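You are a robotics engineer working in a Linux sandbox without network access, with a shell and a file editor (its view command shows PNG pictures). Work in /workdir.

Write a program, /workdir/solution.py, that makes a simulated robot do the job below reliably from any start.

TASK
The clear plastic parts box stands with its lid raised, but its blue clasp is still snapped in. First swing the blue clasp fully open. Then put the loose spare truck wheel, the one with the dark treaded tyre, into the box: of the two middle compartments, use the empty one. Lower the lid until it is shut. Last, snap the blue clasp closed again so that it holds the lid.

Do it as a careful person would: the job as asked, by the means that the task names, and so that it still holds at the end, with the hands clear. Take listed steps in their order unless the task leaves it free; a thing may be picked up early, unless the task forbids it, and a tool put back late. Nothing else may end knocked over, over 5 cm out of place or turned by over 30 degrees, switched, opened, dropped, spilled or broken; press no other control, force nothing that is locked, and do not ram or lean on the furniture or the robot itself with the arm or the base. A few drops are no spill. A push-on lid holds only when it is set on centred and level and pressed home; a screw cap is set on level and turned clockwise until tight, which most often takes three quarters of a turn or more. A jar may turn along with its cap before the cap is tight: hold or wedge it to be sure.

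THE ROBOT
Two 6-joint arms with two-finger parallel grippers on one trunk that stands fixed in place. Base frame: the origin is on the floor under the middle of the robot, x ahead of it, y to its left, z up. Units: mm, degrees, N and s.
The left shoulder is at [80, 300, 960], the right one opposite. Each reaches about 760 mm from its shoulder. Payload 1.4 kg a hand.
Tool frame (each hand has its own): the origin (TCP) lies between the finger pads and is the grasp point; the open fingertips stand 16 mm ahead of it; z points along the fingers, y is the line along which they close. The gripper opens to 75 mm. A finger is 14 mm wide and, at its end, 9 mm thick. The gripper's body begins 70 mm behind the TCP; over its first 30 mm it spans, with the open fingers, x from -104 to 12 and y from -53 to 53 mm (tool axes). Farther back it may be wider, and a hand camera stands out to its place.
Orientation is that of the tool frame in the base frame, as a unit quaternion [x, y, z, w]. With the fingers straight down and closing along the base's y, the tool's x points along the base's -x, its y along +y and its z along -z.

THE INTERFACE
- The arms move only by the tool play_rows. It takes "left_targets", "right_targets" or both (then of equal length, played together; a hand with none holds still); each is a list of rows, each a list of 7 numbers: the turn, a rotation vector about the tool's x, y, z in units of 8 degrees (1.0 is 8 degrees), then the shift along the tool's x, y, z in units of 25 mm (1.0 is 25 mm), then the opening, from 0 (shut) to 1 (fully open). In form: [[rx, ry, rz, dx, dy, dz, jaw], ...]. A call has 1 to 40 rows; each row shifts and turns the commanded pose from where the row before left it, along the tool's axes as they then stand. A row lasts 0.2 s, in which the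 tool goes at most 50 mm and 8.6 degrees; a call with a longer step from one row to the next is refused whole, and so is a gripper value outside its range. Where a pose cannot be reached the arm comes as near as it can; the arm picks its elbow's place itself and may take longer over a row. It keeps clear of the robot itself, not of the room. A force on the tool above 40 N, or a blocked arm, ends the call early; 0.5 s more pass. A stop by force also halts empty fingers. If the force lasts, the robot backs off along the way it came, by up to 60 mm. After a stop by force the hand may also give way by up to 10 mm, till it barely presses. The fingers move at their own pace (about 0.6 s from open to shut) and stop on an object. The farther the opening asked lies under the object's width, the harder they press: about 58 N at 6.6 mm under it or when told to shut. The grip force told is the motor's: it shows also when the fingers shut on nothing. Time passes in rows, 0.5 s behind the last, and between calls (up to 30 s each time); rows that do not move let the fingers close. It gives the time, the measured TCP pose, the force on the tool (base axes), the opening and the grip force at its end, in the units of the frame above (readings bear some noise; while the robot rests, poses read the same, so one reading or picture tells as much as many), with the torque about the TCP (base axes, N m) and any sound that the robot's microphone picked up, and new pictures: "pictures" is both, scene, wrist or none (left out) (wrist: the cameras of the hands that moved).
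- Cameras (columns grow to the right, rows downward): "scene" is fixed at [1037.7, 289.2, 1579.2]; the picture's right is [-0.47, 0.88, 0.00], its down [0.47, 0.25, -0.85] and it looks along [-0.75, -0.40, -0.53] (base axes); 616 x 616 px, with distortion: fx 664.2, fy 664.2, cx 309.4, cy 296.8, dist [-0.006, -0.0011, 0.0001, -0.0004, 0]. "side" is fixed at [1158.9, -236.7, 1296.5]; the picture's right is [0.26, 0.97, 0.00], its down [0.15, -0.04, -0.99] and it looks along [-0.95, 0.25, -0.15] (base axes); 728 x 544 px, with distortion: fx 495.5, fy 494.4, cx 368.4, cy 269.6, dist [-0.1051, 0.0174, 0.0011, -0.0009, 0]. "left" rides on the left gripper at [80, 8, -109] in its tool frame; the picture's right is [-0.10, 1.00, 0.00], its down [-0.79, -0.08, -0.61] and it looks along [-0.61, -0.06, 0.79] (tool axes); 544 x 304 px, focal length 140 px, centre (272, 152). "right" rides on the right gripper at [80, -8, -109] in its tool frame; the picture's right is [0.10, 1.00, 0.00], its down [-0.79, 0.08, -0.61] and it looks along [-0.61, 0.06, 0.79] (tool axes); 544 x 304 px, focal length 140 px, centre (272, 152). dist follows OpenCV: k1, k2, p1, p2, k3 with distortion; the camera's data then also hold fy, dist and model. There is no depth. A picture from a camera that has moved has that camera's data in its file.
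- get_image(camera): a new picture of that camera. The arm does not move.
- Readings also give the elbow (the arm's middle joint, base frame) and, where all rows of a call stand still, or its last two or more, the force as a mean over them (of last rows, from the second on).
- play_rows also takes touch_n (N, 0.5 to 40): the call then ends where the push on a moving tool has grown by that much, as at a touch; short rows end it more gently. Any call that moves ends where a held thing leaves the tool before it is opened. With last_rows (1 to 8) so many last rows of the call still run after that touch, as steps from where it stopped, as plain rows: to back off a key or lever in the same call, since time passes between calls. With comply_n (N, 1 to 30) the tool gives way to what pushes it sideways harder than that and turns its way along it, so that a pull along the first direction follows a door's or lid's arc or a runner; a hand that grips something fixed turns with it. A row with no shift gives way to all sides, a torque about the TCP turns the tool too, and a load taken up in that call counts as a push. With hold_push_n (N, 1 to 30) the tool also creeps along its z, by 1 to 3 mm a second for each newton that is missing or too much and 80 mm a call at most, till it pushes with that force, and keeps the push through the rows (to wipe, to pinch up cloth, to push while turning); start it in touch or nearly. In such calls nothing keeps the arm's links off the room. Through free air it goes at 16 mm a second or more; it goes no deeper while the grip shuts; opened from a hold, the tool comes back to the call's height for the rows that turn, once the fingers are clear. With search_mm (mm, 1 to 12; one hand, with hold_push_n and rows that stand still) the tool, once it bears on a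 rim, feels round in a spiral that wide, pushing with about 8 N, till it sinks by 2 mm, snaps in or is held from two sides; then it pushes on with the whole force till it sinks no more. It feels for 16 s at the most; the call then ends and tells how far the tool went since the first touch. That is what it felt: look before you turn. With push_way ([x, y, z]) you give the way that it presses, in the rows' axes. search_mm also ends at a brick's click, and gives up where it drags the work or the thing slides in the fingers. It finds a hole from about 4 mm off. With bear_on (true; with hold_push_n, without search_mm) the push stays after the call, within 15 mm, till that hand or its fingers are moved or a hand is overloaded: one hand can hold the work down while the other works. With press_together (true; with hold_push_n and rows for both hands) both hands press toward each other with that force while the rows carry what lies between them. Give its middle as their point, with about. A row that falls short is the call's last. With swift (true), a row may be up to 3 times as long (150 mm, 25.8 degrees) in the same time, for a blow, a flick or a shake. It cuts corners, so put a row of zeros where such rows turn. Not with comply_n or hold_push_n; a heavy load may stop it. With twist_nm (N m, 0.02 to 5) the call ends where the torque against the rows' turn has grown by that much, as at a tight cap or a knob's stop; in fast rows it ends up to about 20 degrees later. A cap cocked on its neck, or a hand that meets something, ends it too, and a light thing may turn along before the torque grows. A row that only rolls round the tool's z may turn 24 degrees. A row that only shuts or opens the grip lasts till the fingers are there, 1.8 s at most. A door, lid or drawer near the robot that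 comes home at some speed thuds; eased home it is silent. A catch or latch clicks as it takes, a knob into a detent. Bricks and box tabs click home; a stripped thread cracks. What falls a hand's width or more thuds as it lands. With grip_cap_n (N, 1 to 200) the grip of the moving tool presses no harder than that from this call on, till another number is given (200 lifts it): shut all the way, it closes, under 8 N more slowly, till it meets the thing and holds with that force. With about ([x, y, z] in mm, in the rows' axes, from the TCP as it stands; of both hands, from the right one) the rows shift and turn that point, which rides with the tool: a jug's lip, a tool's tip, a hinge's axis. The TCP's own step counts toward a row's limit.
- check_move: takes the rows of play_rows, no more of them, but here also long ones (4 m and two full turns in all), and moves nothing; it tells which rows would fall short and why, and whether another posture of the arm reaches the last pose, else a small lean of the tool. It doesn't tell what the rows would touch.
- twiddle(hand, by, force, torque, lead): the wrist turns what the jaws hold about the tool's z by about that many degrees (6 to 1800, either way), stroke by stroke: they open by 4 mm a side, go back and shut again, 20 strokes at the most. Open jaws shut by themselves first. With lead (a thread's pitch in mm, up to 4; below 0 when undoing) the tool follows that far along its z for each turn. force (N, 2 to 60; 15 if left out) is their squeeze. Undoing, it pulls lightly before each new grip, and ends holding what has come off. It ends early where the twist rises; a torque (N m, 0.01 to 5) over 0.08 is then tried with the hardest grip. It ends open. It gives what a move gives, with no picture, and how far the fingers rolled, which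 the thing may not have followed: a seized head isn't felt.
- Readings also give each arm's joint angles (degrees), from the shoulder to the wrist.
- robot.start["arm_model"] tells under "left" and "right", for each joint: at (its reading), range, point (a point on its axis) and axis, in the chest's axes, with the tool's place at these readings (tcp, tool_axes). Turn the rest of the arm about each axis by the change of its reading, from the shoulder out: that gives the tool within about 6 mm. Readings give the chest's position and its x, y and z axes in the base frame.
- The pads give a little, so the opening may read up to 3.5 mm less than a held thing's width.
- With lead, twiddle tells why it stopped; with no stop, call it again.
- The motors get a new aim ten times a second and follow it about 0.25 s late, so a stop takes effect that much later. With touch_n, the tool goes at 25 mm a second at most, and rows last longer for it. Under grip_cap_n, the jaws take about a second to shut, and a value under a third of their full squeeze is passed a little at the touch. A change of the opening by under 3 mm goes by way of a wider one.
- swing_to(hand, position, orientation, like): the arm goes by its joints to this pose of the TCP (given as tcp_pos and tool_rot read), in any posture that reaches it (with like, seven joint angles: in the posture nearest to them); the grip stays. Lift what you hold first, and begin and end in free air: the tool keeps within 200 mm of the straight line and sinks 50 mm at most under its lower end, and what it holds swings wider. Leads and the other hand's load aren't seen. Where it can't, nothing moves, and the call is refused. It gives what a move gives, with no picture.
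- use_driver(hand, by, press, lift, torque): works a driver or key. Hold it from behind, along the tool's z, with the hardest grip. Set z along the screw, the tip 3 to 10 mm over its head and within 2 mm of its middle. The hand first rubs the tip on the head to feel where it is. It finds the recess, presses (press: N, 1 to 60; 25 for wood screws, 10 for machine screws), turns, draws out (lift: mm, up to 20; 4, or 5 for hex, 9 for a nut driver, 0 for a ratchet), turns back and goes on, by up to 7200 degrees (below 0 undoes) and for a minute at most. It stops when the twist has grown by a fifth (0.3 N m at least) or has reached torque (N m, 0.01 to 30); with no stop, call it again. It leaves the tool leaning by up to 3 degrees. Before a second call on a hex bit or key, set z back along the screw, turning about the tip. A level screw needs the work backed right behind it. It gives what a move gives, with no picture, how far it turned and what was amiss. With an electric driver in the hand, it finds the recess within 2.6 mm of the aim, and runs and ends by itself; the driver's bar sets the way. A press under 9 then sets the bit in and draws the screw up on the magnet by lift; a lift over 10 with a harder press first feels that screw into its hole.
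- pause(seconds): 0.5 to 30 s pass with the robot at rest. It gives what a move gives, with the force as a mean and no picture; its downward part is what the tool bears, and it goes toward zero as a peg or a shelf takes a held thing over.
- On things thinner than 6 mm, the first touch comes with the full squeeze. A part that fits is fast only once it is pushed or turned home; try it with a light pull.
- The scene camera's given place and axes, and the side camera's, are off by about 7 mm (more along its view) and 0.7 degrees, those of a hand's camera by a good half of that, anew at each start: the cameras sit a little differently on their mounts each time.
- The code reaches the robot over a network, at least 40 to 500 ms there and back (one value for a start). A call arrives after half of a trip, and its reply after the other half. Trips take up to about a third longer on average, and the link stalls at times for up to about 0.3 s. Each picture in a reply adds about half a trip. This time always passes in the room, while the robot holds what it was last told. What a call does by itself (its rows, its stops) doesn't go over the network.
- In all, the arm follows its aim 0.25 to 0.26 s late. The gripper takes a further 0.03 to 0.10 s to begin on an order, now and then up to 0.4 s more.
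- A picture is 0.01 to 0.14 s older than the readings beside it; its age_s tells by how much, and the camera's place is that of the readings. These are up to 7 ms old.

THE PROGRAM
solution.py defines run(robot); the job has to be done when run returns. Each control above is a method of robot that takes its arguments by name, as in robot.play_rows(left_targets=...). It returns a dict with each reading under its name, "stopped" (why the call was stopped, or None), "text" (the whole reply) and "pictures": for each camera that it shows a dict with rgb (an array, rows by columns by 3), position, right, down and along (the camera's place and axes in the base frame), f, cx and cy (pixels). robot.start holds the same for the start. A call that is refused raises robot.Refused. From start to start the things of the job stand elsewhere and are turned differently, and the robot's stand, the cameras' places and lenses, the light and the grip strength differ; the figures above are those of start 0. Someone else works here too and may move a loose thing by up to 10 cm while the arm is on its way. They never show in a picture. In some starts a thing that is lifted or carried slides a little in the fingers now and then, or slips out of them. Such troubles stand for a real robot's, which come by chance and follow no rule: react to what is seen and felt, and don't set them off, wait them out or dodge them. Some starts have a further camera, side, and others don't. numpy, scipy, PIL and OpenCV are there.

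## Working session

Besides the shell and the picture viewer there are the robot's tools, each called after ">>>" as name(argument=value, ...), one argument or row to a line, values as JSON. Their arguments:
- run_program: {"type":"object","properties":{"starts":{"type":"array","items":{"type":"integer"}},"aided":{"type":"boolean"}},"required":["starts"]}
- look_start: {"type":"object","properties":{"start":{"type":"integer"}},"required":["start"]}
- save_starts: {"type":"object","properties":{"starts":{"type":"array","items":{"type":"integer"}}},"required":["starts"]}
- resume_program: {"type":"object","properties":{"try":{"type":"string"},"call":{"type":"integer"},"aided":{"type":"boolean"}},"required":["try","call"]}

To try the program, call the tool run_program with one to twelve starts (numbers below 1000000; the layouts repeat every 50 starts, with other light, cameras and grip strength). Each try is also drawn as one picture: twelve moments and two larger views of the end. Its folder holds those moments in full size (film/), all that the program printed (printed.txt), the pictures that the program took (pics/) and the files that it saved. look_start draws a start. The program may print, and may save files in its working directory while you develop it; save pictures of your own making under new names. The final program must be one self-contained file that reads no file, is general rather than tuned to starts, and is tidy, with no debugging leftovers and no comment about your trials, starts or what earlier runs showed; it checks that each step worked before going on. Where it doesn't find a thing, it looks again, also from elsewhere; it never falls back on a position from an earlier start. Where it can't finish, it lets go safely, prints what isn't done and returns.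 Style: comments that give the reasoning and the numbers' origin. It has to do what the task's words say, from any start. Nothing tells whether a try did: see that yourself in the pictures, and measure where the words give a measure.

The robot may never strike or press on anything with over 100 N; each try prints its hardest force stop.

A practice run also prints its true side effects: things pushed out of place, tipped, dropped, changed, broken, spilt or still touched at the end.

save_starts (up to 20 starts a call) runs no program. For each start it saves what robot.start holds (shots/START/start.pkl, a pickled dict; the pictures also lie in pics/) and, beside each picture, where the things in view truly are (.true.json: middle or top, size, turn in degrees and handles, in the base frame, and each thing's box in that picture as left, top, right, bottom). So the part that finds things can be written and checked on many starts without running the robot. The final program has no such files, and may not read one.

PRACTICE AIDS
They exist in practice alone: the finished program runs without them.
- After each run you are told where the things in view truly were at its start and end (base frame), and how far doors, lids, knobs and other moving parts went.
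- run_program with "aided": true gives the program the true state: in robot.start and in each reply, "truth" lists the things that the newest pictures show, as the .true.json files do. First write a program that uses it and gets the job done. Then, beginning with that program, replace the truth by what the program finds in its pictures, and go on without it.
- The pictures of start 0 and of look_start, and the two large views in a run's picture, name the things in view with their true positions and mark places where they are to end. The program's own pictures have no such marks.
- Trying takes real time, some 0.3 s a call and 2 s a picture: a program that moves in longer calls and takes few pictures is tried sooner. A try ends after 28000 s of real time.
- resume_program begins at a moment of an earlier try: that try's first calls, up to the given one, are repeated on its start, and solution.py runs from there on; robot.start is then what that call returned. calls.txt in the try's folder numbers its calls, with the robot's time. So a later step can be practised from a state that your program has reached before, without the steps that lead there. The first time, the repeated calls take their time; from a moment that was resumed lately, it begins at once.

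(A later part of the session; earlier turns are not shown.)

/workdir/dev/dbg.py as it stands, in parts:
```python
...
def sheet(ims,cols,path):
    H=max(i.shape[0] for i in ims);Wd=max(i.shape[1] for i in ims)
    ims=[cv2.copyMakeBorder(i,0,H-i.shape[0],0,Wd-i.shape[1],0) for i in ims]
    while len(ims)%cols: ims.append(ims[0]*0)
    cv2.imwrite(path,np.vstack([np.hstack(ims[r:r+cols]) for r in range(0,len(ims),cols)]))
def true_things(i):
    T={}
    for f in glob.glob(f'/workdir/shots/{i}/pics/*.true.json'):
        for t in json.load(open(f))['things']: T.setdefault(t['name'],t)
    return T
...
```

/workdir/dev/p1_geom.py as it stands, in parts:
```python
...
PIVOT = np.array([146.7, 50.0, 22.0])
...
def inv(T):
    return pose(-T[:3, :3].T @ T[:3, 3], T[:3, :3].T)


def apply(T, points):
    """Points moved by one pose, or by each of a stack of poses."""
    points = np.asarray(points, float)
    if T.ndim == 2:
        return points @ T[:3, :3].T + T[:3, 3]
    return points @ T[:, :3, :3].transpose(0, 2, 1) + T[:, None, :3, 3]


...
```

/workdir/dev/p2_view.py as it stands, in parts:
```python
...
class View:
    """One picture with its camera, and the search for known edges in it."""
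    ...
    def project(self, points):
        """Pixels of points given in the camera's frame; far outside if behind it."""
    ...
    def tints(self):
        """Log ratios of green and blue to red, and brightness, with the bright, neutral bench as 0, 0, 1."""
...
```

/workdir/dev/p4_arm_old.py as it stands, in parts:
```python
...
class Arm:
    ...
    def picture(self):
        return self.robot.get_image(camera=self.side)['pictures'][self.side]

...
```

```bash
cd /workdir && cat dev/p6_plan.py dev/p7_job.py
```

```text
# ---------------------------------------------------------------- planning

# In tool axes: the middle of the fingertips, their corner on the side away
# from the camera, and the spot between the pads that meets the tyre.
TIP, TIP_CORNER, GRASP = np.array([(1, 0, 14.0), (-5, 0, 14.5), (1, 0, 10.5)])
CAMERA, CAMERA_RADIUS = np.array([80.0, 0, -109]), 24.0
# The jaws let the wheel go 3 mm a side wider than it is.
RELEASE_JAW = 2 * WHEEL_RADIUS + 6
# The wheel's middle while it is carried: its underside is then 22 mm over the rims.
CARRY_Z = 72.0
# Wide enough for the lid to lie loose between the fingers when they dip most.
FORK_JAW = 28.0
# Degrees kept from the joints' limits, since the readings are that much off.
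JOINT_MARGIN = 3


def holding(point, yaw, pitch, spot=GRASP):
    """The tool's pose that puts a spot of the fingers on a point."""
    return pose(point, hand_axes(yaw, pitch)) @ pose(-spot)


def hand_points(jaw):
    """The fingers' outer edges and the front of the gripper's body, in tool axes."""
    edges = [[(7, 3, 14.5), (7, 9, -9.5)], [(7, 9, -9.5), (9, 24, -55)], [(-5, 2, 14.5), (-55, 3, -40)]]
    finger = np.vstack([Wires(edges, 5.0).points, np.array(edges)[:, 0]]) + (0, jaw / 2, 0)
    return np.vstack([finger, finger * (1, -1, 1), grid((-104, -45, 12), (-53, 0, 53), (-70, -100))])


def clearance(tools, jaw, lid):
    """For tool poses in the box frame: the least gap from the hand to walls, clasp, lid and bench."""
    points = apply(tools, np.vstack([hand_points(jaw), CAMERA]))

    def gap(points, low, high):
        return np.linalg.norm(np.maximum(np.maximum(low - points, points - high), 0), axis=-1)

    gaps = [gap(points, np.minimum(*edge) - (1.2, 1.2, 36), np.maximum(*edge) + 1.2)
            for edge in tray_edges() if edge[0][2] > FOOT_Z]
    gaps.append(gap(points, PIVOT - (4, 11, 8), PIVOT + (24, 11, 22)))
    gaps.append(gap(points @ lid_pose(lid)[:3, :3] - HINGE @ lid_pose(lid)[:3, :3], np.array([0, -90, -2]), (295, 90, 2)))
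    gaps = np.minimum(np.min(gaps, 0), points[..., 2] + 1)
    gaps[:, -1] -= CAMERA_RADIUS
    return gaps.min(1)


def fork(angle):
    """The tool's pose, in the box frame, with the lid's side edge lying on the lower finger.

    At the top the fingers lie flat along the lid, which the wrist reaches best,
    and their tips are 24 mm in from the edge. Lower down they dip toward the
    box by up to 40 degrees, to keep the hand off the bench, and are 17 mm in.
    """
    slant = np.interp(angle, (18, 50, 80), (40, 15, 0))
    yaw = np.interp(angle, (35, 75), (-90, -105))
    depth = np.interp(angle, (18, 50), (17, 24))
    tip = (255, 90 - depth, -1.2 - depth * np.tan(np.radians(slant)))
    return lid_pose(angle) @ pose(tip, hand_axes(yaw, 90 - slant, -90)) @ pose((0, -FORK_JAW / 2, -15))


# ----------------------------------------------------------------- the job

class Job:
    """The four steps. Each first looks how things stand, so it can be taken up again after a mishap."""

    def __init__(self, robot):
        self.robot = robot
        self.belief = Belief()
        self.left, self.right = self.arms = [Arm(robot, side, self.belief) for side in ('left', 'right')]
        self.working = list(self.arms)
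        self.sights = []
        self.lid = 85.0
        self.compartment = None

    # -- places

    def at(self, point, yaw, pitch):
        return self.belief.box @ pose(point, hand_axes(yaw, pitch))

    def in_box(self, arm):
        return inv(self.belief.box) @ arm.pose

    def reaches(self, arm, *tools):
        """Whether the arm reaches poses given in the box frame, with 12 mm of stretch to spare."""
        goals = [self.belief.box @ tool for tool in tools]
        return all(arm.margin(pose(12 * unit((goal[:3, 3] - arm.chain.base) * (1, 1, 0))) @ goal) > JOINT_MARGIN for goal in goals)

    def gate(self):
        """Where the right hand enters and leaves: on the robot's side, clear of the raised lid, with the box in view."""
        return self.at((0, 190, 170), -95, 40)

    def park(self, arm):
        """Up and out to the arm's own side, short of the bench, where the other arm and the cameras are free of it."""
        if arm not in self.working:
            return
        out = 1 if arm is self.left else -1
        if arm is self.right and self.belief.box is not None and np.linalg.norm(self.in_box(arm)[:2, 3]) < 400 \
                and self.in_box(arm)[1, 3] < 170:
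            arm.travel(self.gate())
        if arm.pose[2, 3] < 950:
            arm.follow([pose((0, 0, 60)) @ arm.pose])
        arm.travel(pose((280, 430 * out, 1030), hand_axes(30 * out, 25)), 75)
        self.working.remove(arm)

    def call(self, arm):
        """Make this arm the one that works."""
        self.park(self.left if arm is self.right else self.right)
        if arm not in self.working:
            self.working.append(arm)

    # -- looking

    def fixed_views(self):
        names = [name for name in ('scene', 'side') if name in self.robot.start['pictures']]
        return [View(self.robot.get_image(camera=name)['pictures'][name]) for name in names]

    def look(self, arm, goal=None):
        """Go to a pose and locate the box from there. Gives the view, and the box's pose in it."""
        if goal is not None:
            arm.travel(goal)
        view = arm.view()
        self.belief.shift_posture(arm.side, arm.turned_since_look())
        # The box is light: a touch shifts it by some mm, and someone may have moved it by 10 cm.
        for shift in (1.5, 12, 45):
            self.belief.doubt(shift)
            if self.belief.observe(arm.side, arm.read, arm.mount, view, TRAY):
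                return view, inv(arm.camera) @ self.belief.box
        raise Failed(f'the {arm.side} hand does not see the box')

    def find_box(self):
        """Find the box afresh with the fixed cameras or, failing them, with a hand's."""
        for arm in self.arms:
            self.park(arm)
        found = [(view, *search_box(view)) for view in self.fixed_views()]
        for arm in self.arms:
            if max(share for *_, share in found) < 0.5:
                self.call(arm)
                out = 1 if arm is self.left else -1
                arm.travel(pose((330, 170 * out, 1120), hand_axes(-25 * out, 45)))
                view = arm.view()
                found.append((view, *search_box(view)))
        view, box, share = max(found, key=lambda find: find[2])
        if share < 0.5:
            raise Failed('the box is not to be seen')
        self.belief.restart(view.pose @ box)
        self.sights = [(view, box) for view, box, share in found if share >= 0.5]
        return self.sights

    # -- the clasp

    def clasp_lean(self):
        """The least pitch at which the left arm reaches the clasp. Under 20 degrees the fingers' slope meets the rim."""
        for pitch in range(20, 42, 3):
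            if self.reaches(self.left, holding((153, 50, 31), 180, pitch, TIP), pose((185, 50, 100), hand_axes(180, pitch))):
                return pitch
        raise Failed('the clasp is out of reach')

    def look_at_clasp(self, pitch):
        """The clasp's angle, seen from above it with the hand leaning as it will in the next move."""
        self.sight = self.look(self.left, self.at((185, 50, 94 + pitch / 3), 180, pitch))
        angle, match = clasp_angle(*self.sight)
        if match < 0.8:
            raise Failed('the clasp is not to be made out')
        return angle

    def swing_clasp(self, angle, by, pitch, height):
        """Pinch the clasp's sides, `height` mm up its plate, and turn the hand about its pivot.

        A pinch passes on a torque alone, so the loose box stays put. Beyond the
        clasp's stop the hand turns about its fingertips, and the pads slip.
        """
        arm, box = self.left, self.belief.box
        pinch = box @ holding(apply(clasp_pose(angle), (7, 0, height)), 180, pitch, TIP)
        arm.follow([pinch @ pose((0, 0, -25))], 15, jaw=42)
        arm.follow([pinch @ pose((0, 0, -4))], 6)
        arm.settle(pinch)
        # The snap needs the firmer hold.
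        arm.grip(0, 15 if angle < 15 else 8, 6)
        if abs(arm.opening - CLASP_WIDTH) < 5:
            free = min(by, CLASP_OPEN - angle)
            aims = [arm.aim]
            for centre, degrees in ((PIVOT, free), (apply(clasp_pose(CLASP_OPEN), (7, 0, height)), by - free)):
                # The aim keeps its lead over the soft joints; only the true fingertips go round the pivot.
                start, axis = aims[-1] @ arm.error, box @ pose(centre + (inv(box) @ arm.aim @ arm.error - inv(box) @ arm.pose)[:3, 3])
                aims += [axis @ pose(rotation=turn('y', a)) @ inv(axis) @ start @ inv(arm.error)
                         for a in np.linspace(0, degrees, int(np.ceil(abs(degrees) / 3.5)) + 1)[1:]]
            arm.play(aims[1:])
        arm.grip(42)
        arm.nudge(-25 * arm.pose[:3, 2])
        arm.follow([pose((0, 0, 30)) @ arm.pose], 15, jaw=75)
        self.belief.doubt(3)

    def open_clasp(self):
        self.call(self.left)
        lean, at_stop = self.clasp_lean(), False
        for _ in range(6):
            angle = self.look_at_clasp(lean)
            # The picture gives the angle to 4 degrees; a last stroke 8 beyond the stop makes sure.
            if at_stop and angle >= CLASP_OPEN - 6:
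                self.sights.append(self.sight)
                return
            # Past a pitch of 56 the hand's camera would dip below the bench.
            by = min(56 - lean, CLASP_OPEN + 10 - angle)
            self.swing_clasp(angle, by, lean, 10)
            at_stop = angle + by >= CLASP_OPEN + 6
        raise Failed('the clasp does not open')

    def push_clasp(self, angle):
        """Push the plate home with the shut fingertips; the lid's lip leaves no room for a pinch there.

        At a pitch of 48 the fingers' slope stands upright. The tips follow the
        plate's arc, so that they do not rub, and stop at the click.
        """
        arm = self.left

        def against(angle, gap):
            return self.belief.box @ holding(apply(clasp_pose(angle), (8.8, 0, 14)) + (gap, 0, 0), 180, 48, TIP_CORNER)

        arm.follow([pose((0, 0, 25)) @ against(angle, 22)], 15, jaw=0)
        arm.follow([against(angle, 14)], 8)
        arm.settle(against(angle, 14), 2)
        arm.heard.clear()
        steps = [(angle, 6)] + [(a, a / 15) for a in np.arange(angle - 6, 3, -7)] + [(0, 0), (0, -2.5), (0, -5)]
        for step in steps:
            arm.settle(against(*step), 1, 3, 2)
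            if any('click' in sound for sound in arm.heard):
                break
        arm.nudge(self.belief.box[:3, :3] @ (25, 0, 15))
        arm.follow([pose((0, 0, 20)) @ arm.pose], 15, jaw=75)
        self.belief.doubt(3)
        return any('click' in sound for sound in arm.heard)

    def snap_clasp(self):
        self.call(self.left)
        lean, pushes, clicked = self.clasp_lean(), 0, False
        for _ in range(7):
            angle = self.look_at_clasp(lean)
            # The snap pulls the clasp in from 8 degrees, so it rests either at 0 or well outside.
            if angle <= 4 and (clicked or pushes > 1) or angle <= 6 and clicked:
                return
            if angle > 46:
                # From there on the fingertips get under the plate.
                by = min(angle - 38, 56 - lean)
                self.look_at_clasp(lean + by)
                self.swing_clasp(angle, -by, lean + by, 17)
            else:
                self.look_at_clasp(48)
                clicked = self.push_clasp(angle)
                pushes += 1
        raise Failed('the clasp does not snap in')

    # -- the wheel

    def ways_in(self, arm, point, pitch, jaw):
        """Headings at which an arm can hold the wheel's middle at a point, the nearest to its own plane first."""
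        radial = heading(point - apply(inv(self.belief.box), arm.chain.base))
        for yaw in radial + np.array([0, 15, -15, 30, -30, 45, -45, 60, -60, 75, -75]):
            low, high = holding(point, yaw, pitch), holding((*point[:2], CARRY_Z + 10), yaw, pitch)
            if clearance(np.array([low, high]), jaw, self.lid).min() > 3 and self.reaches(arm, low, high):
                yield yaw

    def ways_down(self, arm):
        """Ways to set the wheel into its compartment, as (cost, yaw, pitch, point), the cheapest first.

        The fingers have most room on the diagonal. Where 5 mm are not to be had,
        the wheel is let go a little higher.
        """
        offsets = grid(np.arange(-10, 11, 2.5), np.arange(-7.5, 8, 2.5), np.arange(4, 20, 3.0))
        points = self.compartment + offsets + (0, 0, WHEEL_HEIGHT / 2)
        room = (COMPARTMENT_SIZE / 2 - WHEEL_RADIUS - abs(offsets[:, :2])).min(1)
        radial, ways = heading(self.compartment - apply(inv(self.belief.box), arm.chain.base)), []
        for swerve, pitch in grid(np.arange(-45, 46, 15), np.arange(10, 46, 5)):
            yaw = radial + swerve
            if not self.reaches(arm, holding(points[0], yaw, pitch), holding((*self.compartment[:2], CARRY_Z + 10), yaw, pitch)):
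                continue
            tools = motion(np.c_[points, 0 * points]) @ holding((0, 0, 0), yaw, pitch)
            gaps = np.minimum(clearance(tools, RELEASE_JAW, self.lid), room)
            costs = offsets[:, 2] - 4 * np.minimum(gaps, 7) + 0.15 * pitch + 0.03 * abs(swerve) + 100 * (gaps < 5)
            if gaps[costs.argmin()] >= 5:
                ways.append((costs.min(), yaw, pitch, points[costs.argmin()]))
        return sorted(ways, key=lambda way: way[0])

    def plan_carry(self, wheel):
        """Arm, pitch, heading at the wheel, and heading and point where it is set down.

        The pitch is the same at both ends, so the wheel stays level. If no arm
        reaches both the wheel and the compartment, one arm first puts it in
        front of the box for the other.
        """
        middle, plans = wheel + (0, 0, WHEEL_HEIGHT / 2), []
        for arm in self.arms:
            for cost, yaw, pitch, point in self.ways_down(arm):
                start = next(self.ways_in(arm, middle, pitch, 75), None)
                if start is not None:
                    plans.append((cost, arm, pitch, start, yaw, point))
                    break
        if plans:
            return min(plans, key=lambda plan: plan[0])[1:]
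        relay = np.array([200, -55, WHEEL_HEIGHT / 2 + 2])
        if np.linalg.norm(relay - middle) > 20:
            for pitch in range(10, 51, 5):
                for arm in self.arms:
                    start, yaw = (next(self.ways_in(arm, point, pitch, 75), None) for point in (middle, relay))
                    if start is not None and yaw is not None:
                        return arm, pitch, start, yaw, relay
        raise Failed('the wheel is out of reach')

    def wheel_near(self, arm, view, guess, reach):
        """The wheel's place, in the box frame, as a hand sees it within `reach` of a guess; or None."""
        steps = np.arange(-reach, reach + 1, 5)
        places = grid(steps + guess[0], steps + guess[1], [0])
        places[:, 2] = FLOOR_Z * (abs(places[:, :2]) < (RIM_U, RIM_V)).all(1)
        place, score = search_wheel(view, inv(self.belief.box) @ arm.camera, places)
        self.last_score = score
        return place if score > 0.4 else None

    def find_wheel(self):
        """The wheel's place from the fixed cameras or, failing them, from a hand's camera high over the bench."""
        for arm in self.arms:
            self.park(arm)
        places = apply(inv(self.belief.box), grid(np.arange(330, 850, 6), np.arange(-450, 600, 6), [self.belief.box[2, 3]]))
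        place, score = max((search_wheel(view, inv(self.belief.box) @ view.pose, places) for view in self.fixed_views()),
                           key=lambda find: find[1])
        for point in ((250, -60, 190), (100, 0, 190)):
            if score < 0.55:
                self.call(self.left)
                view, _ = self.look(self.left, self.at(point, 200, 45))
                place, score = search_wheel(view, inv(self.belief.box) @ self.left.camera, places)
        if score < 0.5:
            raise Failed('the wheel is not to be seen')
        return place

    def is_stowed(self, wheel):
        return (abs(wheel - self.compartment)[:2] < COMPARTMENT_SIZE / 2 - WHEEL_RADIUS + 4).all()

    def pick_wheel(self, arm, wheel, yaw, pitch):
        """Take hold of the wheel and lift it. Gives None then, or else its new place if it has been moved."""
        def above(height):
            return self.belief.box @ holding((*wheel[:2], height), yaw, pitch)

        arm.travel(above(CARRY_Z + 10), 75)
        for height in (CARRY_Z + 10, wheel[2] + WHEEL_HEIGHT + 25):
            arm.follow([above(height)], 15)
            seen = self.wheel_near(arm, arm.view(), wheel, 120)
            if seen is None:
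                raise Failed('the wheel is gone')
            if np.linalg.norm(seen - wheel) > 30:
                return seen
            wheel = seen
        arm.settle(above(wheel[2] + WHEEL_HEIGHT + 15), 1.5, 3)
        grasp = above(wheel[2] + WHEEL_HEIGHT / 2)
        arm.nudge((0, 0, grasp[2, 3] + 5 - arm.pose[2, 3]), 5)
        arm.settle(grasp, 1.5, 3)
        arm.grip(0, 35, 6)
        if not self.has_wheel(arm):
            raise Failed('the fingers missed the wheel')
        arm.follow([above(CARRY_Z + 4)], 10)
        return None

    @staticmethod
    def has_wheel(arm):
        return abs(arm.opening - 2 * WHEEL_RADIUS + 2) < 7

    def set_wheel_down(self, arm, yaw, pitch, point):
        def goal(height):
            return self.belief.box @ holding((*point[:2], height), yaw, pitch)

        arm.follow([goal(CARRY_Z + 4)], 18)
        if abs(point[0]) < RIM_U:
            self.look(arm)
        arm.settle(goal(CARRY_Z - 8), 1.5, 4)
        if not self.has_wheel(arm):
            raise Failed('the wheel slipped out')
        arm.nudge((0, 0, goal(point[2] + 6)[2, 3] - arm.pose[2, 3]), 5)
        arm.settle(goal(point[2]), 1.5, 3)
        arm.grip(RELEASE_JAW)
        arm.nudge((0, 0, 30), 6)
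        arm.follow([goal(CARRY_Z + 10)], 12, jaw=75)
        self.belief.doubt(3)

    def stow_wheel(self):
        if self.compartment is None:
            self.compartment = min(COMPARTMENTS, key=lambda middle: sum(clutter(*sight, middle) for sight in self.sights))
            self.lid = lid_angle(self.sights, 50)[0]
        wheel = self.find_wheel()
        for _ in range(6):
            arm, pitch, start, yaw, point = self.plan_carry(wheel)
            if arm not in self.working:
                # Each arm learns its own error, and the bench's height, at the box.
                self.call(arm)
                self.look(arm, self.gate() if arm is self.right else self.at((185, 30, 110), 185, max(pitch, 30)))
            moved = self.pick_wheel(arm, wheel, start, pitch)
            if moved is not None:
                wheel = moved
                continue
            self.set_wheel_down(arm, yaw, pitch, point)
            view = self.look(arm)[0] if abs(point[0]) < RIM_U else arm.view()
            wheel = self.wheel_near(arm, view, point, 120)
            if wheel is None:
                raise Failed('the wheel does not lie where it was put')
            if self.is_stowed(wheel):
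                return
        raise Failed('the wheel does not get into its compartment')

    # -- the lid

    def lower_lid(self):
        """Take the lid's side edge loosely between the fingers and let it ride down on the lower one.

        A firm grip would drag the light box after every error of the arm.
        """
        arm = self.right
        self.call(arm)
        if self.in_box(arm)[1, 3] < 100:
            arm.travel(self.gate())
        self.look(arm, self.gate())
        angle = self.lid
        # The lid lies in the middle between the open fingers when they are 12 mm over.
        arm.travel(self.belief.box @ fork(angle) @ pose((0, 12, -80)), 75)
        angle, evidence = lid_angle([(arm.view(), inv(arm.camera) @ self.belief.box)], angle - 10, angle + 10)
        if evidence < 15:
            raise Failed('the lid is not where it was')
        astride = self.belief.box @ fork(angle) @ pose((0, 12, 0))
        arm.follow([astride @ pose((0, 0, -50)), astride], 10)
        arm.settle(astride, 2, 3)
        arm.grip(FORK_JAW)
        arm.follow([self.belief.box @ fork(a) for a in np.linspace(angle - 3, 14, 26)], 12)
        self.belief.doubt(4)
        self.last_score = lid_angle([self.look(arm)], 6, 22)

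        def wedge(depth, height):
            return self.belief.box @ pose((111, 90 - depth, 36 + height), hand_axes(-90, 50, -90)) @ pose((0, -FORK_JAW / 2, -15))

        # The lid is flush with the wall, so the finger has to leave before it is shut. The tip, 3 mm
        # thick, draws out 5 mm over the rim; the lid slides down it and drops that last bit.
        arm.follow([wedge(13, 16)], 4)
        arm.settle(wedge(13, 14), 1.5, 3, 3)
        self.look(arm)
        for depth, height in ((11, 10), (7, 6.5), (3, 5), (-1, 5), (-5, 5), (-10, 5)):
            arm.settle(wedge(depth, height), 1, 3, 2)
        arm.nudge(self.belief.box[:3, :3] @ (0, 30, 15))
        self.belief.doubt(3)
        self.last_score = lid_angle([self.look(arm, self.at((70, 125, 110), -90, 35))], 2.5, 30)
        self.lid = 0.0


def run(robot):
    job = Job(robot)
    for arm in job.arms:
        arm.calibrate(robot.start['pictures'][arm.side])
    job.find_box()
    job.open_clasp()
    job.stow_wheel()
    job.lower_lid()
    job.snap_clasp()
    job.park(job.left)
```

```bash
cd /workdir && cat dev/hook2.py dev/lib.py dev/show.py dev/mont.py; cat tmp/sim.py; nproc; ls runs
```

```text
# ---- dev hook
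import pickle, traceback
np.set_printoptions(precision=1, suppress=True, linewidth=200)
LOG=[];_F=open('dbg.txt','w');TR={};REC=[None]
def say(*a): print(*a,file=_F,flush=True)
class Rec:
    def __init__(s,robot):
        s._r=robot;s.start=robot.start;s.Refused=robot.Refused;LOG.append(dict(robot.start,call='start',n=0));s.n=0;REC[0]=s;s.note(robot.start)
    def note(s,r):
        for x in r.get('truth',[]): TR[x['name']]=x
    def __getattr__(s,name):
        f=getattr(s._r,name)
        def g(**k):
            r=f(**k);s.n+=1;LOG.append(dict(r,call=name,args=k,n=s.n));s.note(r)
            ex={a:b for a,b in r.items() if not any(a.endswith(e) for e in('tcp_pos','tool_rot','contact_force','ft_torque','gripper_width','gripper_force','joint angles','elbow','mean force','z of')) and a not in('text','pictures','truth','time_s','chest position','chest axes','taken') and b}
            if ex: say('   !call',s.n,ex)
            return r
        return g
def state():
    if not TR: return ''
    g=lambda n,k:TR.get(n,{}).get(k);b=TR['clear parts box'];B=pose([*b['centre'][:2],860],turn('z',b['yaw']-90))
    w=g('spare truck wheel','centre')
    return '| c %s l %s box %s %s w %s'%(g('parts box clasp','now'),g('parts box lid','now'),b['centre'][:2],b['yaw'],w and apply(inv(B),w))
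def short(x):
    if isinstance(x,Arm): return x.side[0].upper()
    if isinstance(x,(View,dict)): return '.'
    if isinstance(x,np.ndarray): return '.' if x.ndim>1 else str(x)
    if isinstance(x,(tuple,list)): return '('+' '.join(short(y) for y in x)+')'
    if isinstance(x,(float,np.floating)): return '%.3g'%x
    return str(x)
def trace(owner,name,extra=None):
    f=owner[name] if isinstance(owner,dict) else getattr(owner,name)
    def g(*a,**k):
        try: r=f(*a,**k)
        except Exception as e: say(REC[0].n,name,'RAISED',repr(e)[:150]);raise
        say(REC[0].n,name,short([x for x in a if not isinstance(x,Job)]),'->',short(r),extra(*a) if extra else '')
        return r
    if isinstance(owner,dict): owner[name]=g
    else: setattr(owner,name,g)
def _look(j,arm,*a):
    q=j.belief.quality;LOG[-1]['belief']=(j.belief.box.copy(),arm.camera)
    return '%d %.2f n%.1f %s at %s %s'%(q[0],q[1],q[3],q[2][:3],j.in_box(arm)[:3,3],state())
def _near(j,arm,*a):
    LOG[-1]['belief']=(j.belief.box.copy(),arm.camera);return '%.2f %s'%(j.last_score,state())
trace(Job,'look',_look);trace(Job,'wheel_near',_near)
for n in ('plan_carry','find_wheel','swing_clasp','push_clasp','pick_wheel','set_wheel_down','open_clasp','stow_wheel','lower_lid','snap_clasp'): trace(Job,n)
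trace(Arm,'grip',lambda a,*r:'w %.1f'%a.opening)
for n in ('lid_angle','clasp_angle','search_box'): trace(globals(),n)
_run=run
def run(robot):
    try: _run(Rec(robot))
    except Exception: say(traceback.format_exc());print('CRASH',traceback.format_exc()[-300:])
    finally: pickle.dump(LOG,open('log.pkl','wb'))
for f in ['p1_geom','p2_view','p3_fing','p5_find','p4_arm','p6_plan','p7_job','dbg']: exec(open(f'/workdir/dev/{f}.py').read())
# show.py out scale cols run:call ...   pictures of logged calls with the believed box drawn
import sys
exec(open('/workdir/dev/lib.py').read())
out,sc,cols=sys.argv[1],float(sys.argv[2]),int(sys.argv[3]);ims=[];C={}
for a in sys.argv[4:]:
    run,ns=a.split(':')
    LOG=C.setdefault(run,pickle.load(open(glob.glob(f'/workdir/runs/{run}/log.pkl')[0],'rb')))
    for n in ns.split(','):
        r=[r for r in LOG if r.get('n')==int(n)][0];v=View(next(iter(r['pictures'].values())))
        if 'belief' in r: im=draw(v,inv(r['belief'][1])@r['belief'][0],tray_edges(),sc)
        else: im=cv2.resize(v.picture['rgb'][:,:,::-1].copy(),None,fx=sc,fy=sc,interpolation=cv2.INTER_CUBIC)
        cv2.putText(im,f'{run} {n}',(4,14),0,.5,(0,0,255));ims.append(im)
sheet(ims,cols,out)
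import sys,cv2,numpy as np
# usage: mont.py out scale cols files...   (file may end in :x0,y0,x1,y1)
out,sc,cols=sys.argv[1],float(sys.argv[2]),int(sys.argv[3]); ims=[]
for f in sys.argv[4:]:
    n,*c=f.split(':'); im=cv2.imread(n)
    if c: x0,y0,x1,y1=map(int,c[0].split(',')); im=im[y0:y1,x0:x1]
    im=cv2.resize(im,None,fx=sc,fy=sc,interpolation=cv2.INTER_CUBIC if sc>1 else cv2.INTER_AREA)
    cv2.putText(im,n.split('/')[-1][:-4],(3,14),0,.5,(0,0,255),1); ims.append(im)
H=max(i.shape[0] for i in ims);Wd=max(i.shape[1] for i in ims)
ims=[cv2.copyMakeBorder(i,0,H-i.shape[0],0,Wd-i.shape[1],0) for i in ims]
while len(ims)%cols: ims.append(ims[0]*0)
cv2.imwrite(out,np.vstack([np.hstack(ims[r:r+cols]) for r in range(0,len(ims),cols)]))
# kinematic dry run: checks reach and clearance of every commanded row
exec(open('dev/lib.py').read())
import sys,time
class Sim:
    Refused=KeyError
    def __init__(s,i):
        s.start=pickle.load(open(f'shots/{i}/start.pkl','rb'));s.r=dict(s.start);s.B=true_box(i);s.C={h:Chain(s.start,h) for h in('left','right')};s.log={}
    def play_rows(s,**k):
        h='left' if 'left_targets' in k else 'right';T=read_pose(s.r,h);Ts=[]
        for row in k[h+'_targets']:
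            T=T@motion(np.r_[np.array(row[3:6])*25,np.array(row[:3])*8]);Ts.append(T)
        st=[f.name for f in traceback.extract_stack() if f.name in vars(Job) or f.name=='travel'];tag='.'.join(st[-2:])+h[0]
        m=min(s.C[h].solve(t)[1] for t in Ts[::-2]);c=clearance(inv(s.B)@np.array(Ts),row[6]*75,s.job.lid).min()
        o=s.log.get(tag,(999,999));s.log[tag]=(min(o[0],m),min(o[1],c))
        s.r.update({h+'_tcp_pos':T[:3,3],h+'_tool_rot':Rotation.from_matrix(T[:3,:3]).as_quat(),'stopped':None,h+'_gripper_width':max(row[6]*75,s.held)})
        return s.r
import traceback
ALL={}
for i in map(int,sys.argv[1:]):
    s=Sim(i);j=s.job=Job(s);s.held=0;W=[apply(inv(s.B),true_things(i)['spare truck wheel']['centre'])*(1,1,0)];cl=[0]
    for a in j.arms: j.park(a)
    j.belief.restart(s.B);j.compartment=COMPARTMENTS[0];Arm.view=lambda a:None
    def look(arm,goal=None):
        if goal is not None: arm.travel(goal)
        return None,None
    j.look=look;lid_angle=lambda *a:(85,99);clasp_angle=lambda *a:(cl[0],1)
    def swing(a,by,*r): s.held=22;Job.swing_clasp(j,a,by,*r);s.held=0;cl[0]=min(70,a+by)
    def push(a): Job.push_clasp(j,a);cl[0]=0;return True
    j.swing_clasp=swing;j.push_clasp=push;j.has_wheel=lambda a:True
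    j.wheel_near=lambda *a:W[0]
    def fw():
        for a in j.arms: j.park(a)
        return W[0]
    j.find_wheel=fw;plans=[]
    def down(arm,yaw,pitch,p): Job.set_wheel_down(j,arm,yaw,pitch,p);W[0]=p*(1,1,0);plans.append(f'{arm.side[0]} p{pitch} y{yaw:.0f} {p}')
    j.set_wheel_down=down;t=time.time()
    try: j.open_clasp();j.stow_wheel();j.lower_lid();j.snap_clasp();j.park(j.left);res=''
    except Failed as e: res=str(e)
    print(i,s.B[:2,3],'lean',j.clasp_lean(),plans,res,round(time.time()-t))
    for k,v in s.log.items(): ALL.setdefault(k,[]).append((*v,i))
for k,v in ALL.items(): print(k,'margin %.0f (%d)'%min((a,c) for a,b,c in v),'clear %.0f (%d)'%min((b,c) for a,b,c in v))
2
002_start1
005_start2
006_start2
007_start15
007_start6
008_start2
009_start2
010_start2
011_start0
011_start12
011_start21
011_start7
012_start14
012_start25
```

```bash
cd /workdir && cat dev/dbg.py; for r in 012_start14 012_start25; do echo == $r; grep -v '^  File\|^    \|Traceback' runs/$r/dbg.txt | cut -c1-200; done; ls runs/012_start25 runs/012_start25/pics | head -50
```

```text
import pickle,json,glob
np.set_printoptions(precision=1, suppress=True, linewidth=170)
def draw(view,T,edges,sc=2,col=(0,0,255),im=None):
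    if im is None: im=cv2.resize(view.picture['rgb'][:,:,::-1].copy(),None,fx=sc,fy=sc,interpolation=cv2.INTER_CUBIC)
    w=Wires(edges,8)
    for p in view.project(apply(T,w.points)):
        if view.inside(p,0): cv2.circle(im,tuple(np.rint((p+.5)*sc-.5).astype(int).tolist()),1,col,-1)
    return im
def sheet(ims,cols,path):
    H=max(i.shape[0] for i in ims);Wd=max(i.shape[1] for i in ims)
    ims=[cv2.copyMakeBorder(i,0,H-i.shape[0],0,Wd-i.shape[1],0) for i in ims]
    while len(ims)%cols: ims.append(ims[0]*0)
    cv2.imwrite(path,np.vstack([np.hstack(ims[r:r+cols]) for r in range(0,len(ims),cols)]))
def true_things(i):
    T={}
    for f in glob.glob(f'/workdir/shots/{i}/pics/*.true.json'):
        for t in json.load(open(f))['things']: T.setdefault(t['name'],t)
    return T
def true_box(i):
    b=true_things(i%50)['clear parts box']
    return pose([*b['centre'][:2],860],turn('z',b['yaw']-90))
def read_pose(r,h): return pose(r[h+'_tcp_pos'],Rotation.from_quat(r[h+'_tool_rot']).as_matrix())
== 012_start14
6 search_box (.) -> (. 0.817) 
6 search_box (.) -> (. 0.786) 
8 look (L .) -> (. .) 578 0.71 n3.2 [26.5 15.4  0.7] at [160.7  61.9 111.3] | c 0.0 l 85.0 box [530.0, 45.0] -148.0 w [ 330.  -162.6   14. ]
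8 clasp_angle (. .) -> (0 0.714) 
8 open_clasp RAISED Failed('the clasp is not to be made out')
<run_path>.Failed: the clasp is not to be made out

== 012_start25
6 search_box (.) -> (. 0.866) 
6 search_box (.) -> (. 0.395) 
8 look (L .) -> (. .) 495 0.67 n0.7 [ 4.   1.7 -4.5] at [180.4  50.8 101.1] | c 0.0 l 85.0 box [530.0, -173.0] -148.0 w [ 264.5 -208.9   14. ]
8 clasp_angle (. .) -> (0 0.987) 
16 grip (L 0 15 6) -> None w 21.5
18 grip (L 42) -> None w 41.5
20 swing_clasp (0 36 20 10) -> None 
22 look (L .) -> (. .) 461 0.63 n0.5 [-0.9  0.3  0.1] at [185.5  49.8 104.5] | c 36.2 l 84.9 box [530.0, -173.0] -148.0 w [ 264.5 -208.9   14. ]
22 clasp_angle (. .) -> (36 0.992) 
27 grip (L 0 8 6) -> None w 21.8
29 grip (L 42) -> None w 41.8
31 swing_clasp (36 36 20 10) -> None 
33 look (L .) -> (. .) 486 0.66 n0.7 [-0.3  0.7  0. ] at [185.2  50.3 104.8] | c 70.0 l 84.8 box [531.0, -173.0] -148.0 w [ 265.  -208.1   14. ]
33 clasp_angle (. .) -> (66 0.993) 
38 grip (L 0 8 6) -> None w 21.8
40 grip (L 42) -> None w 41.6
42 swing_clasp (66 14 20 10) -> None 
44 look (L .) -> (. .) 500 0.68 n0.4 [-0.5 -0.1  0.4] at [184.5  49.9 105.1] | c 70.0 l 84.8 box [531.0, -173.0] -148.0 w [ 265.  -208.1   14. ]
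44 clasp_angle (. .) -> (66 0.993) 
44 open_clasp () -> None 
44 lid_angle (((. .) (. .)) 50) -> (85 201) 
47 find_wheel () -> [ 279.9 -187.8    0. ] 
47 plan_carry ([ 279.9 -187.8    0. ]) -> (L 20 -139 -157 [200.  -55.   15.5]) 
49 look (L .) -> (. .) 478 0.64 n0.9 [-1.5  0.4  0.6] at [189.2  28.9 113.4] | c 70.0 l 84.8 box [531.0, -173.0] -148.0 w [ 265.  -208.1   14. ]
52 wheel_near (L . [ 279.9 -187.8    0. ] 120) -> [ 268.9 -207.8    0. ] 0.97 | c 70.0 l 84.8 box [531.0, -173.0] -148.0 w [ 265.  -208.1   14. ]
54 wheel_near (L . [ 268.9 -207.8    0. ] 120) -> [ 268.9 -207.8    0. ] 0.95 | c 70.0 l 84.8 box [531.0, -173.0] -148.0 w [ 265.  -208.1   14. ]
62 grip (L 0 35 6) -> None w 60.0
63 pick_wheel (L [ 279.9 -187.8    0. ] -139 20) -> None 
69 grip (L 67) -> None w 66.6
71 set_wheel_down (L -157 20 [200.  -55.   15.5]) -> None 
72 wheel_near (L . [200.  -55.   15.5] 120) -> [195. -56.   0.] 0.97 | c 70.0 l 84.8 box [531.0, -173.0] -148.0 w [192.3 -56.5  14. ]
72 plan_carry ([195. -56.   0.]) -> (R 25 -99.4 -124 [-2.5 39.4 24. ]) 
75 look (R .) -> (. .) 516 0.59 n3.0 [ 7.3  1.9 12.6] at [ -2.1 195.2 186.6] | c 70.0 l 84.8 box [531.0, -173.0] -148.0 w [192.3 -56.5  14. ]
78 wheel_near (R . [195. -56.   0.] 120) -> [176. -63.   0.] 0.86 | c 70.0 l 84.8 box [531.0, -173.0] -148.0 w [192.3 -56.5  14. ]
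80 wheel_near (R . [176. -63.   0.] 120) -> [177. -64.   0.] 0.77 | c 70.0 l 84.8 box [531.0, -173.0] -148.0 w [192.3 -56.5  14. ]
87 grip (R 0 35 6) -> None w 60.2
88 pick_wheel (R [195. -56.   0.] -99.4 25) -> None 
90 look (R) -> (. .) 1091 0.79 n4.2 [-6.1 -6.9 -6.1] at [ 8.5 40.6 71.9] | c 70.0 l 84.4 box [533.0, -176.0] -148.0 w [14.6 49.8 66. ]
98 grip (R 67) -> None w 67.1
100 set_wheel_down (R -124 25 [-2.5 39.4 24. ]) -> None 
101 look (R) -> (. .) 1160 0.79 n0.8 [0.3 0.2 0. ] at [-1.6 42.  90. ] | c 70.0 l 84.3 box [533.0, -176.0] -148.0 w [ 4.9 51.2 18. ]
101 wheel_near (R . [-2.5 39.4 24. ] 120) -> [ 5.5 52.4  3.5] 0.71 | c 70.0 l 84.3 box [533.0, -176.0] -148.0 w [ 4.9 51.2 18. ]
101 stow_wheel () -> None 
104 look (R .) -> (. .) 515 0.60 n3.7 [4.8 4.1 4.2] at [ -4.6 188.1 175.5] | c 70.0 l 84.3 box [533.0, -176.0] -148.0 w [ 4.9 51.2 18. ]
106 lid_angle (((. .)) 75 95) -> (85 69.3) 
109 grip (R 28) -> None w 27.3
112 look (R) -> (. .) 693 0.86 n3.9 [10.4  1.2  6.6] at [111.8  78.8 111.9] | c 70.0 l 14.5 box [533.0, -176.0] -148.0 w [ 4.9 51.2 18. ]
112 lid_angle (((. .)) 6 22) -> (15 149) 
116 look (R) -> (. .) 739 0.87 n2.2 [ 0.1 -0.4  0.4] at [111.4  79.8  70.1] | c 70.0 l 5.6 box [534.0, -176.0] -148.0 w [ 5.4 52.  18. ]
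   !call 126 {'heard': 'thud'}
135 look (R .) -> (. .) 805 0.63 n5.6 [ -2.7  -3.  -14. ] at [ 74.3 118.3  97.1] | c 70.0 l -0.0 box [532.0, -177.0] -148.0 w [ 4.9 51.2 18. ]
135 lid_angle (((. .)) 2.5 30) -> (24.5 38.4) 
135 lower_lid () -> None 
139 look (L .) -> (. .) 456 0.62 n1.9 [ 5.5 -2.3 -3.1] at [180.1  46.  103.8] | c 70.0 l -0.0 box [532.0, -177.0] -148.0 w [ 4.9 51.2 18. ]
139 clasp_angle (. .) -> (64 0.983) 
141 look RAISED Failed('the left hand does not see the box')
141 snap_clasp RAISED Failed('the left hand does not see the box')
<run_path>.Failed: the left hand does not see the box

runs/012_start25:
calls.txt
dbg.txt
film
film.png
log.pkl
pics
printed.txt
solution.py

runs/012_start25/pics:
000_left.json
000_left.png
000_right.json
000_right.png
000_scene.json
000_scene.png
000_side.json
000_side.png
007_scene.json
007_scene.png
008_side.json
008_side.png
011_left.json
011_left.png
029_left.json
029_left.png
043_left.json
043_left.png
057_left.json
057_left.png
060_scene.json
060_scene.png
061_side.json
061_side.png
064_left.json
064_left.png
067_left.json
067_left.png
069_left.json
069_left.png
090_left.json
090_left.png
094_right.json
094_right.png
098_right.json
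098_right.png
100_right.json
100_right.png
111_right.json
```

```bash
cd /workdir && python3 dev/show.py tmp/o.png 1.4 2 012_start25:54,72,80,90,101,141
```

```text
(no output)
```

View /workdir/tmp/o.png

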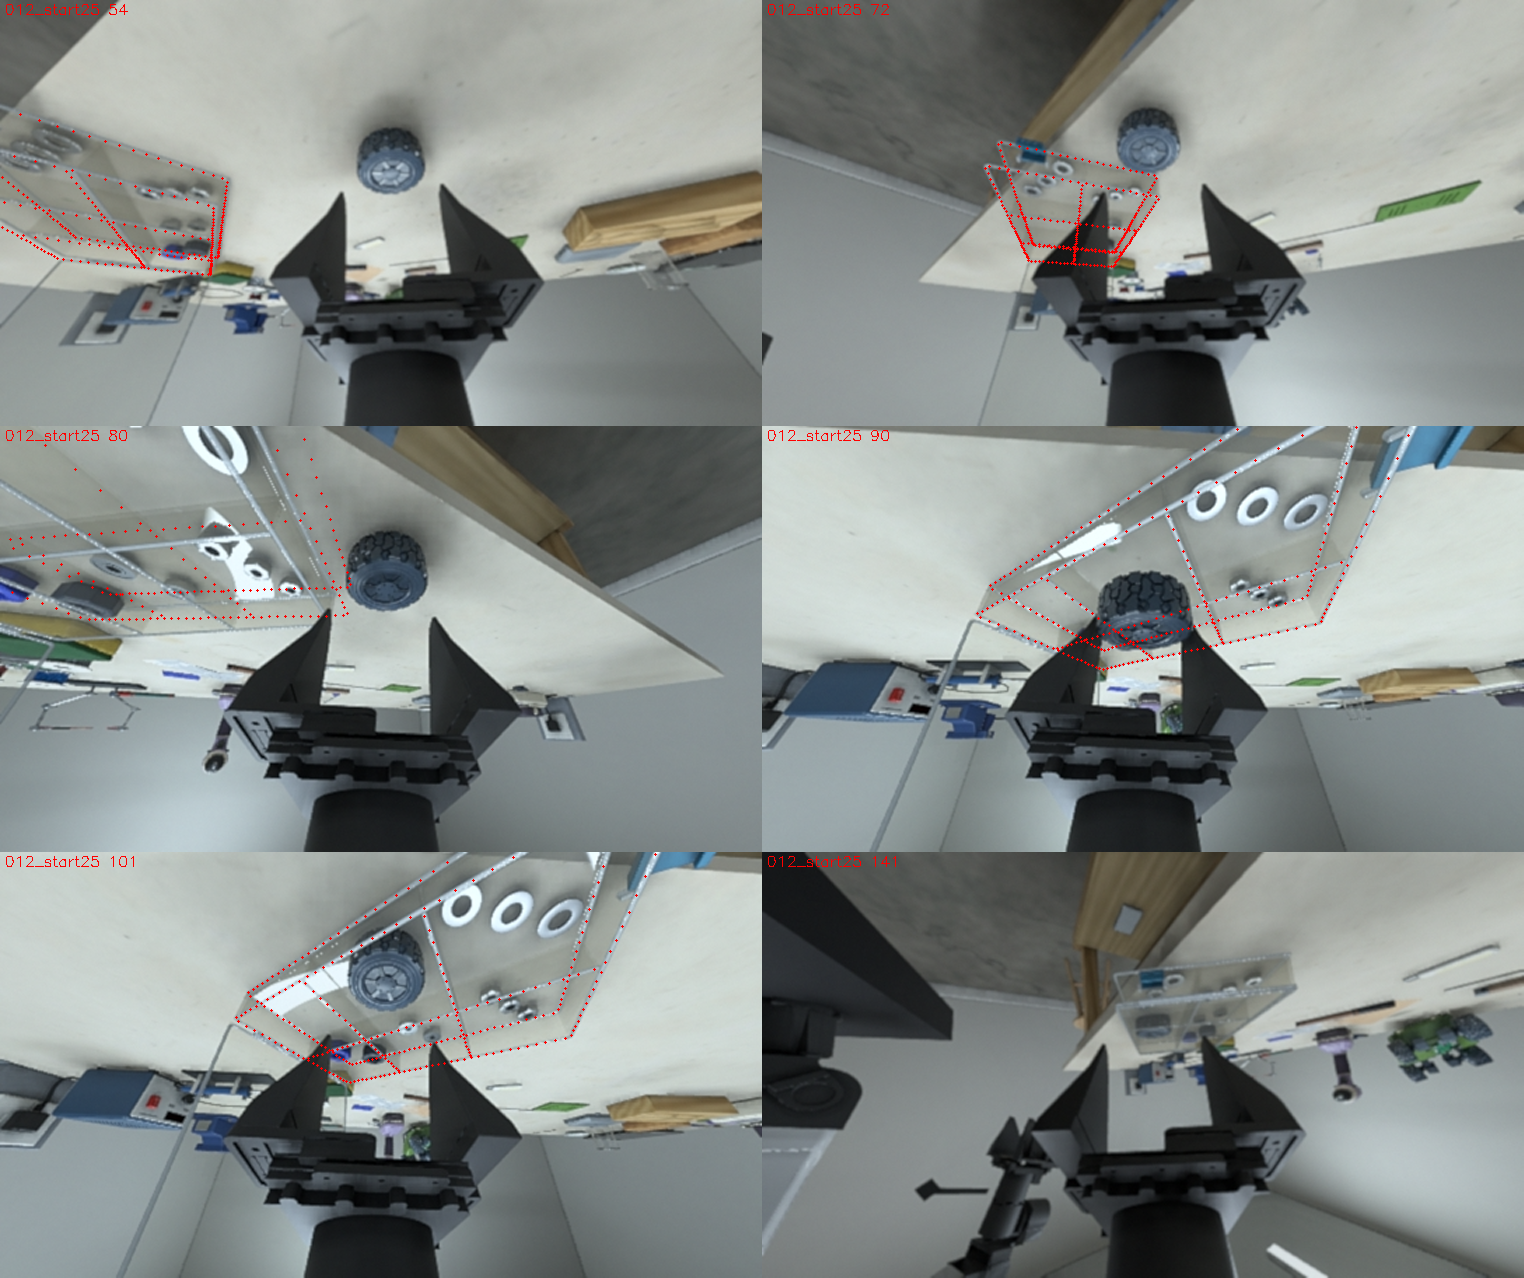

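```bash
cd /workdir && cat tmp/h3.py; cat > tmp/k1.py <<'E'
exec(open('dev/lib.py').read())
LOG=pickle.load(open('runs/012_start14/log.pkl','rb'));r=[r for r in LOG if r['n']==8][0]
v=View(r['pictures']['left']);B=inv(r['belief'][1])@r['belief'][0]
c=v.project(apply(B,PIVOT)).astype(int);g,b,gr=v.tints()
sl=np.s_[max(c[1]-45,0):c[1]+35,c[0]-50:c[0]+50]
ims=[v.picture['rgb'][sl][:,:,::-1].copy()]+[cv2.cvtColor(np.uint8(np.clip(x[sl],0,1)*255),cv2.COLOR_GRAY2BGR) for x in (g,b,gr)]
sheet([cv2.resize(i,None,fx=3.5,fy=3.5,interpolation=cv2.INTER_NEAREST) for i in ims],4,'tmp/o.png')
np.set_printoptions(precision=2)
for dy in range(-30,12,3): print(dy,[np.round(x[c[1]+dy,c[0]],2) for x in (g,b,gr)])
E
python3 tmp/k1.py; python3 - <<'E'
exec(open('/workdir/dev/lib.py').read())
print(true_things(14)['clear parts box'])
E
```

```text
exec(open('dev/lib.py').read())
CL=pickle.load(open('tmp/clasps.pkl','rb'));V=[View(p) for p,_,_ in CL]
print(np.array([a for _,_,a in CL]))
def test(name,f):
    global teal
    teal=f;r=np.array([clasp_angle(v,T) for v,(_,T,_) in zip(V,CL)])
    print(name,r[:,0].astype(int),'%.2f'%r[:,1].min())
def a(v):
    g,b,y=v.tints();return np.maximum(ramp(b,0.15,0.4),ramp(y,0.35,0.15))
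def b_(v):
    g,b,y=v.tints();return np.maximum(ramp(b,0.1,0.4),ramp(y,0.5,0.2))
def c(v):
    g,b,y=v.tints();return ramp(b,0.05,0.35)
for hook in (0.3,1.3,2.3):
    CLASP_PARTS[1]=((hook,8.8),(19,22))
    test('a',a);test('b',b_);test('c',c)
-30 [np.float32(0.23), np.float32(0.43), np.float32(0.51)]
-27 [np.float32(0.22), np.float32(0.43), np.float32(0.51)]
-24 [np.float32(0.23), np.float32(0.43), np.float32(0.5)]
-21 [np.float32(0.23), np.float32(0.43), np.float32(0.51)]
-18 [np.float32(0.2), np.float32(0.39), np.float32(0.51)]
-15 [np.float32(0.2), np.float32(0.39), np.float32(0.48)]
-12 [np.float32(0.2), np.float32(0.38), np.float32(0.45)]
-9 [np.float32(0.06), np.float32(0.12), np.float32(0.47)]
-6 [np.float32(0.07), np.float32(0.09), np.float32(0.34)]
-3 [np.float32(0.52), np.float32(0.73), np.float32(0.21)]
0 [np.float32(0.51), np.float32(0.72), np.float32(0.21)]
3 [np.float32(0.53), np.float32(0.75), np.float32(0.21)]
6 [np.float32(0.38), np.float32(0.57), np.float32(0.56)]
9 [np.float32(0.35), np.float32(0.56), np.float32(0.63)]
{'name': 'clear parts box', 'centre': [530.0, 45.0, 878.0], 'size': [180.0, 285.0, 36.0], 'yaw': -148.0, 'tilt': 0, 'foot_top_z': [860.0, 896.0], 'box': [214, 343, 382, 433]}
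```

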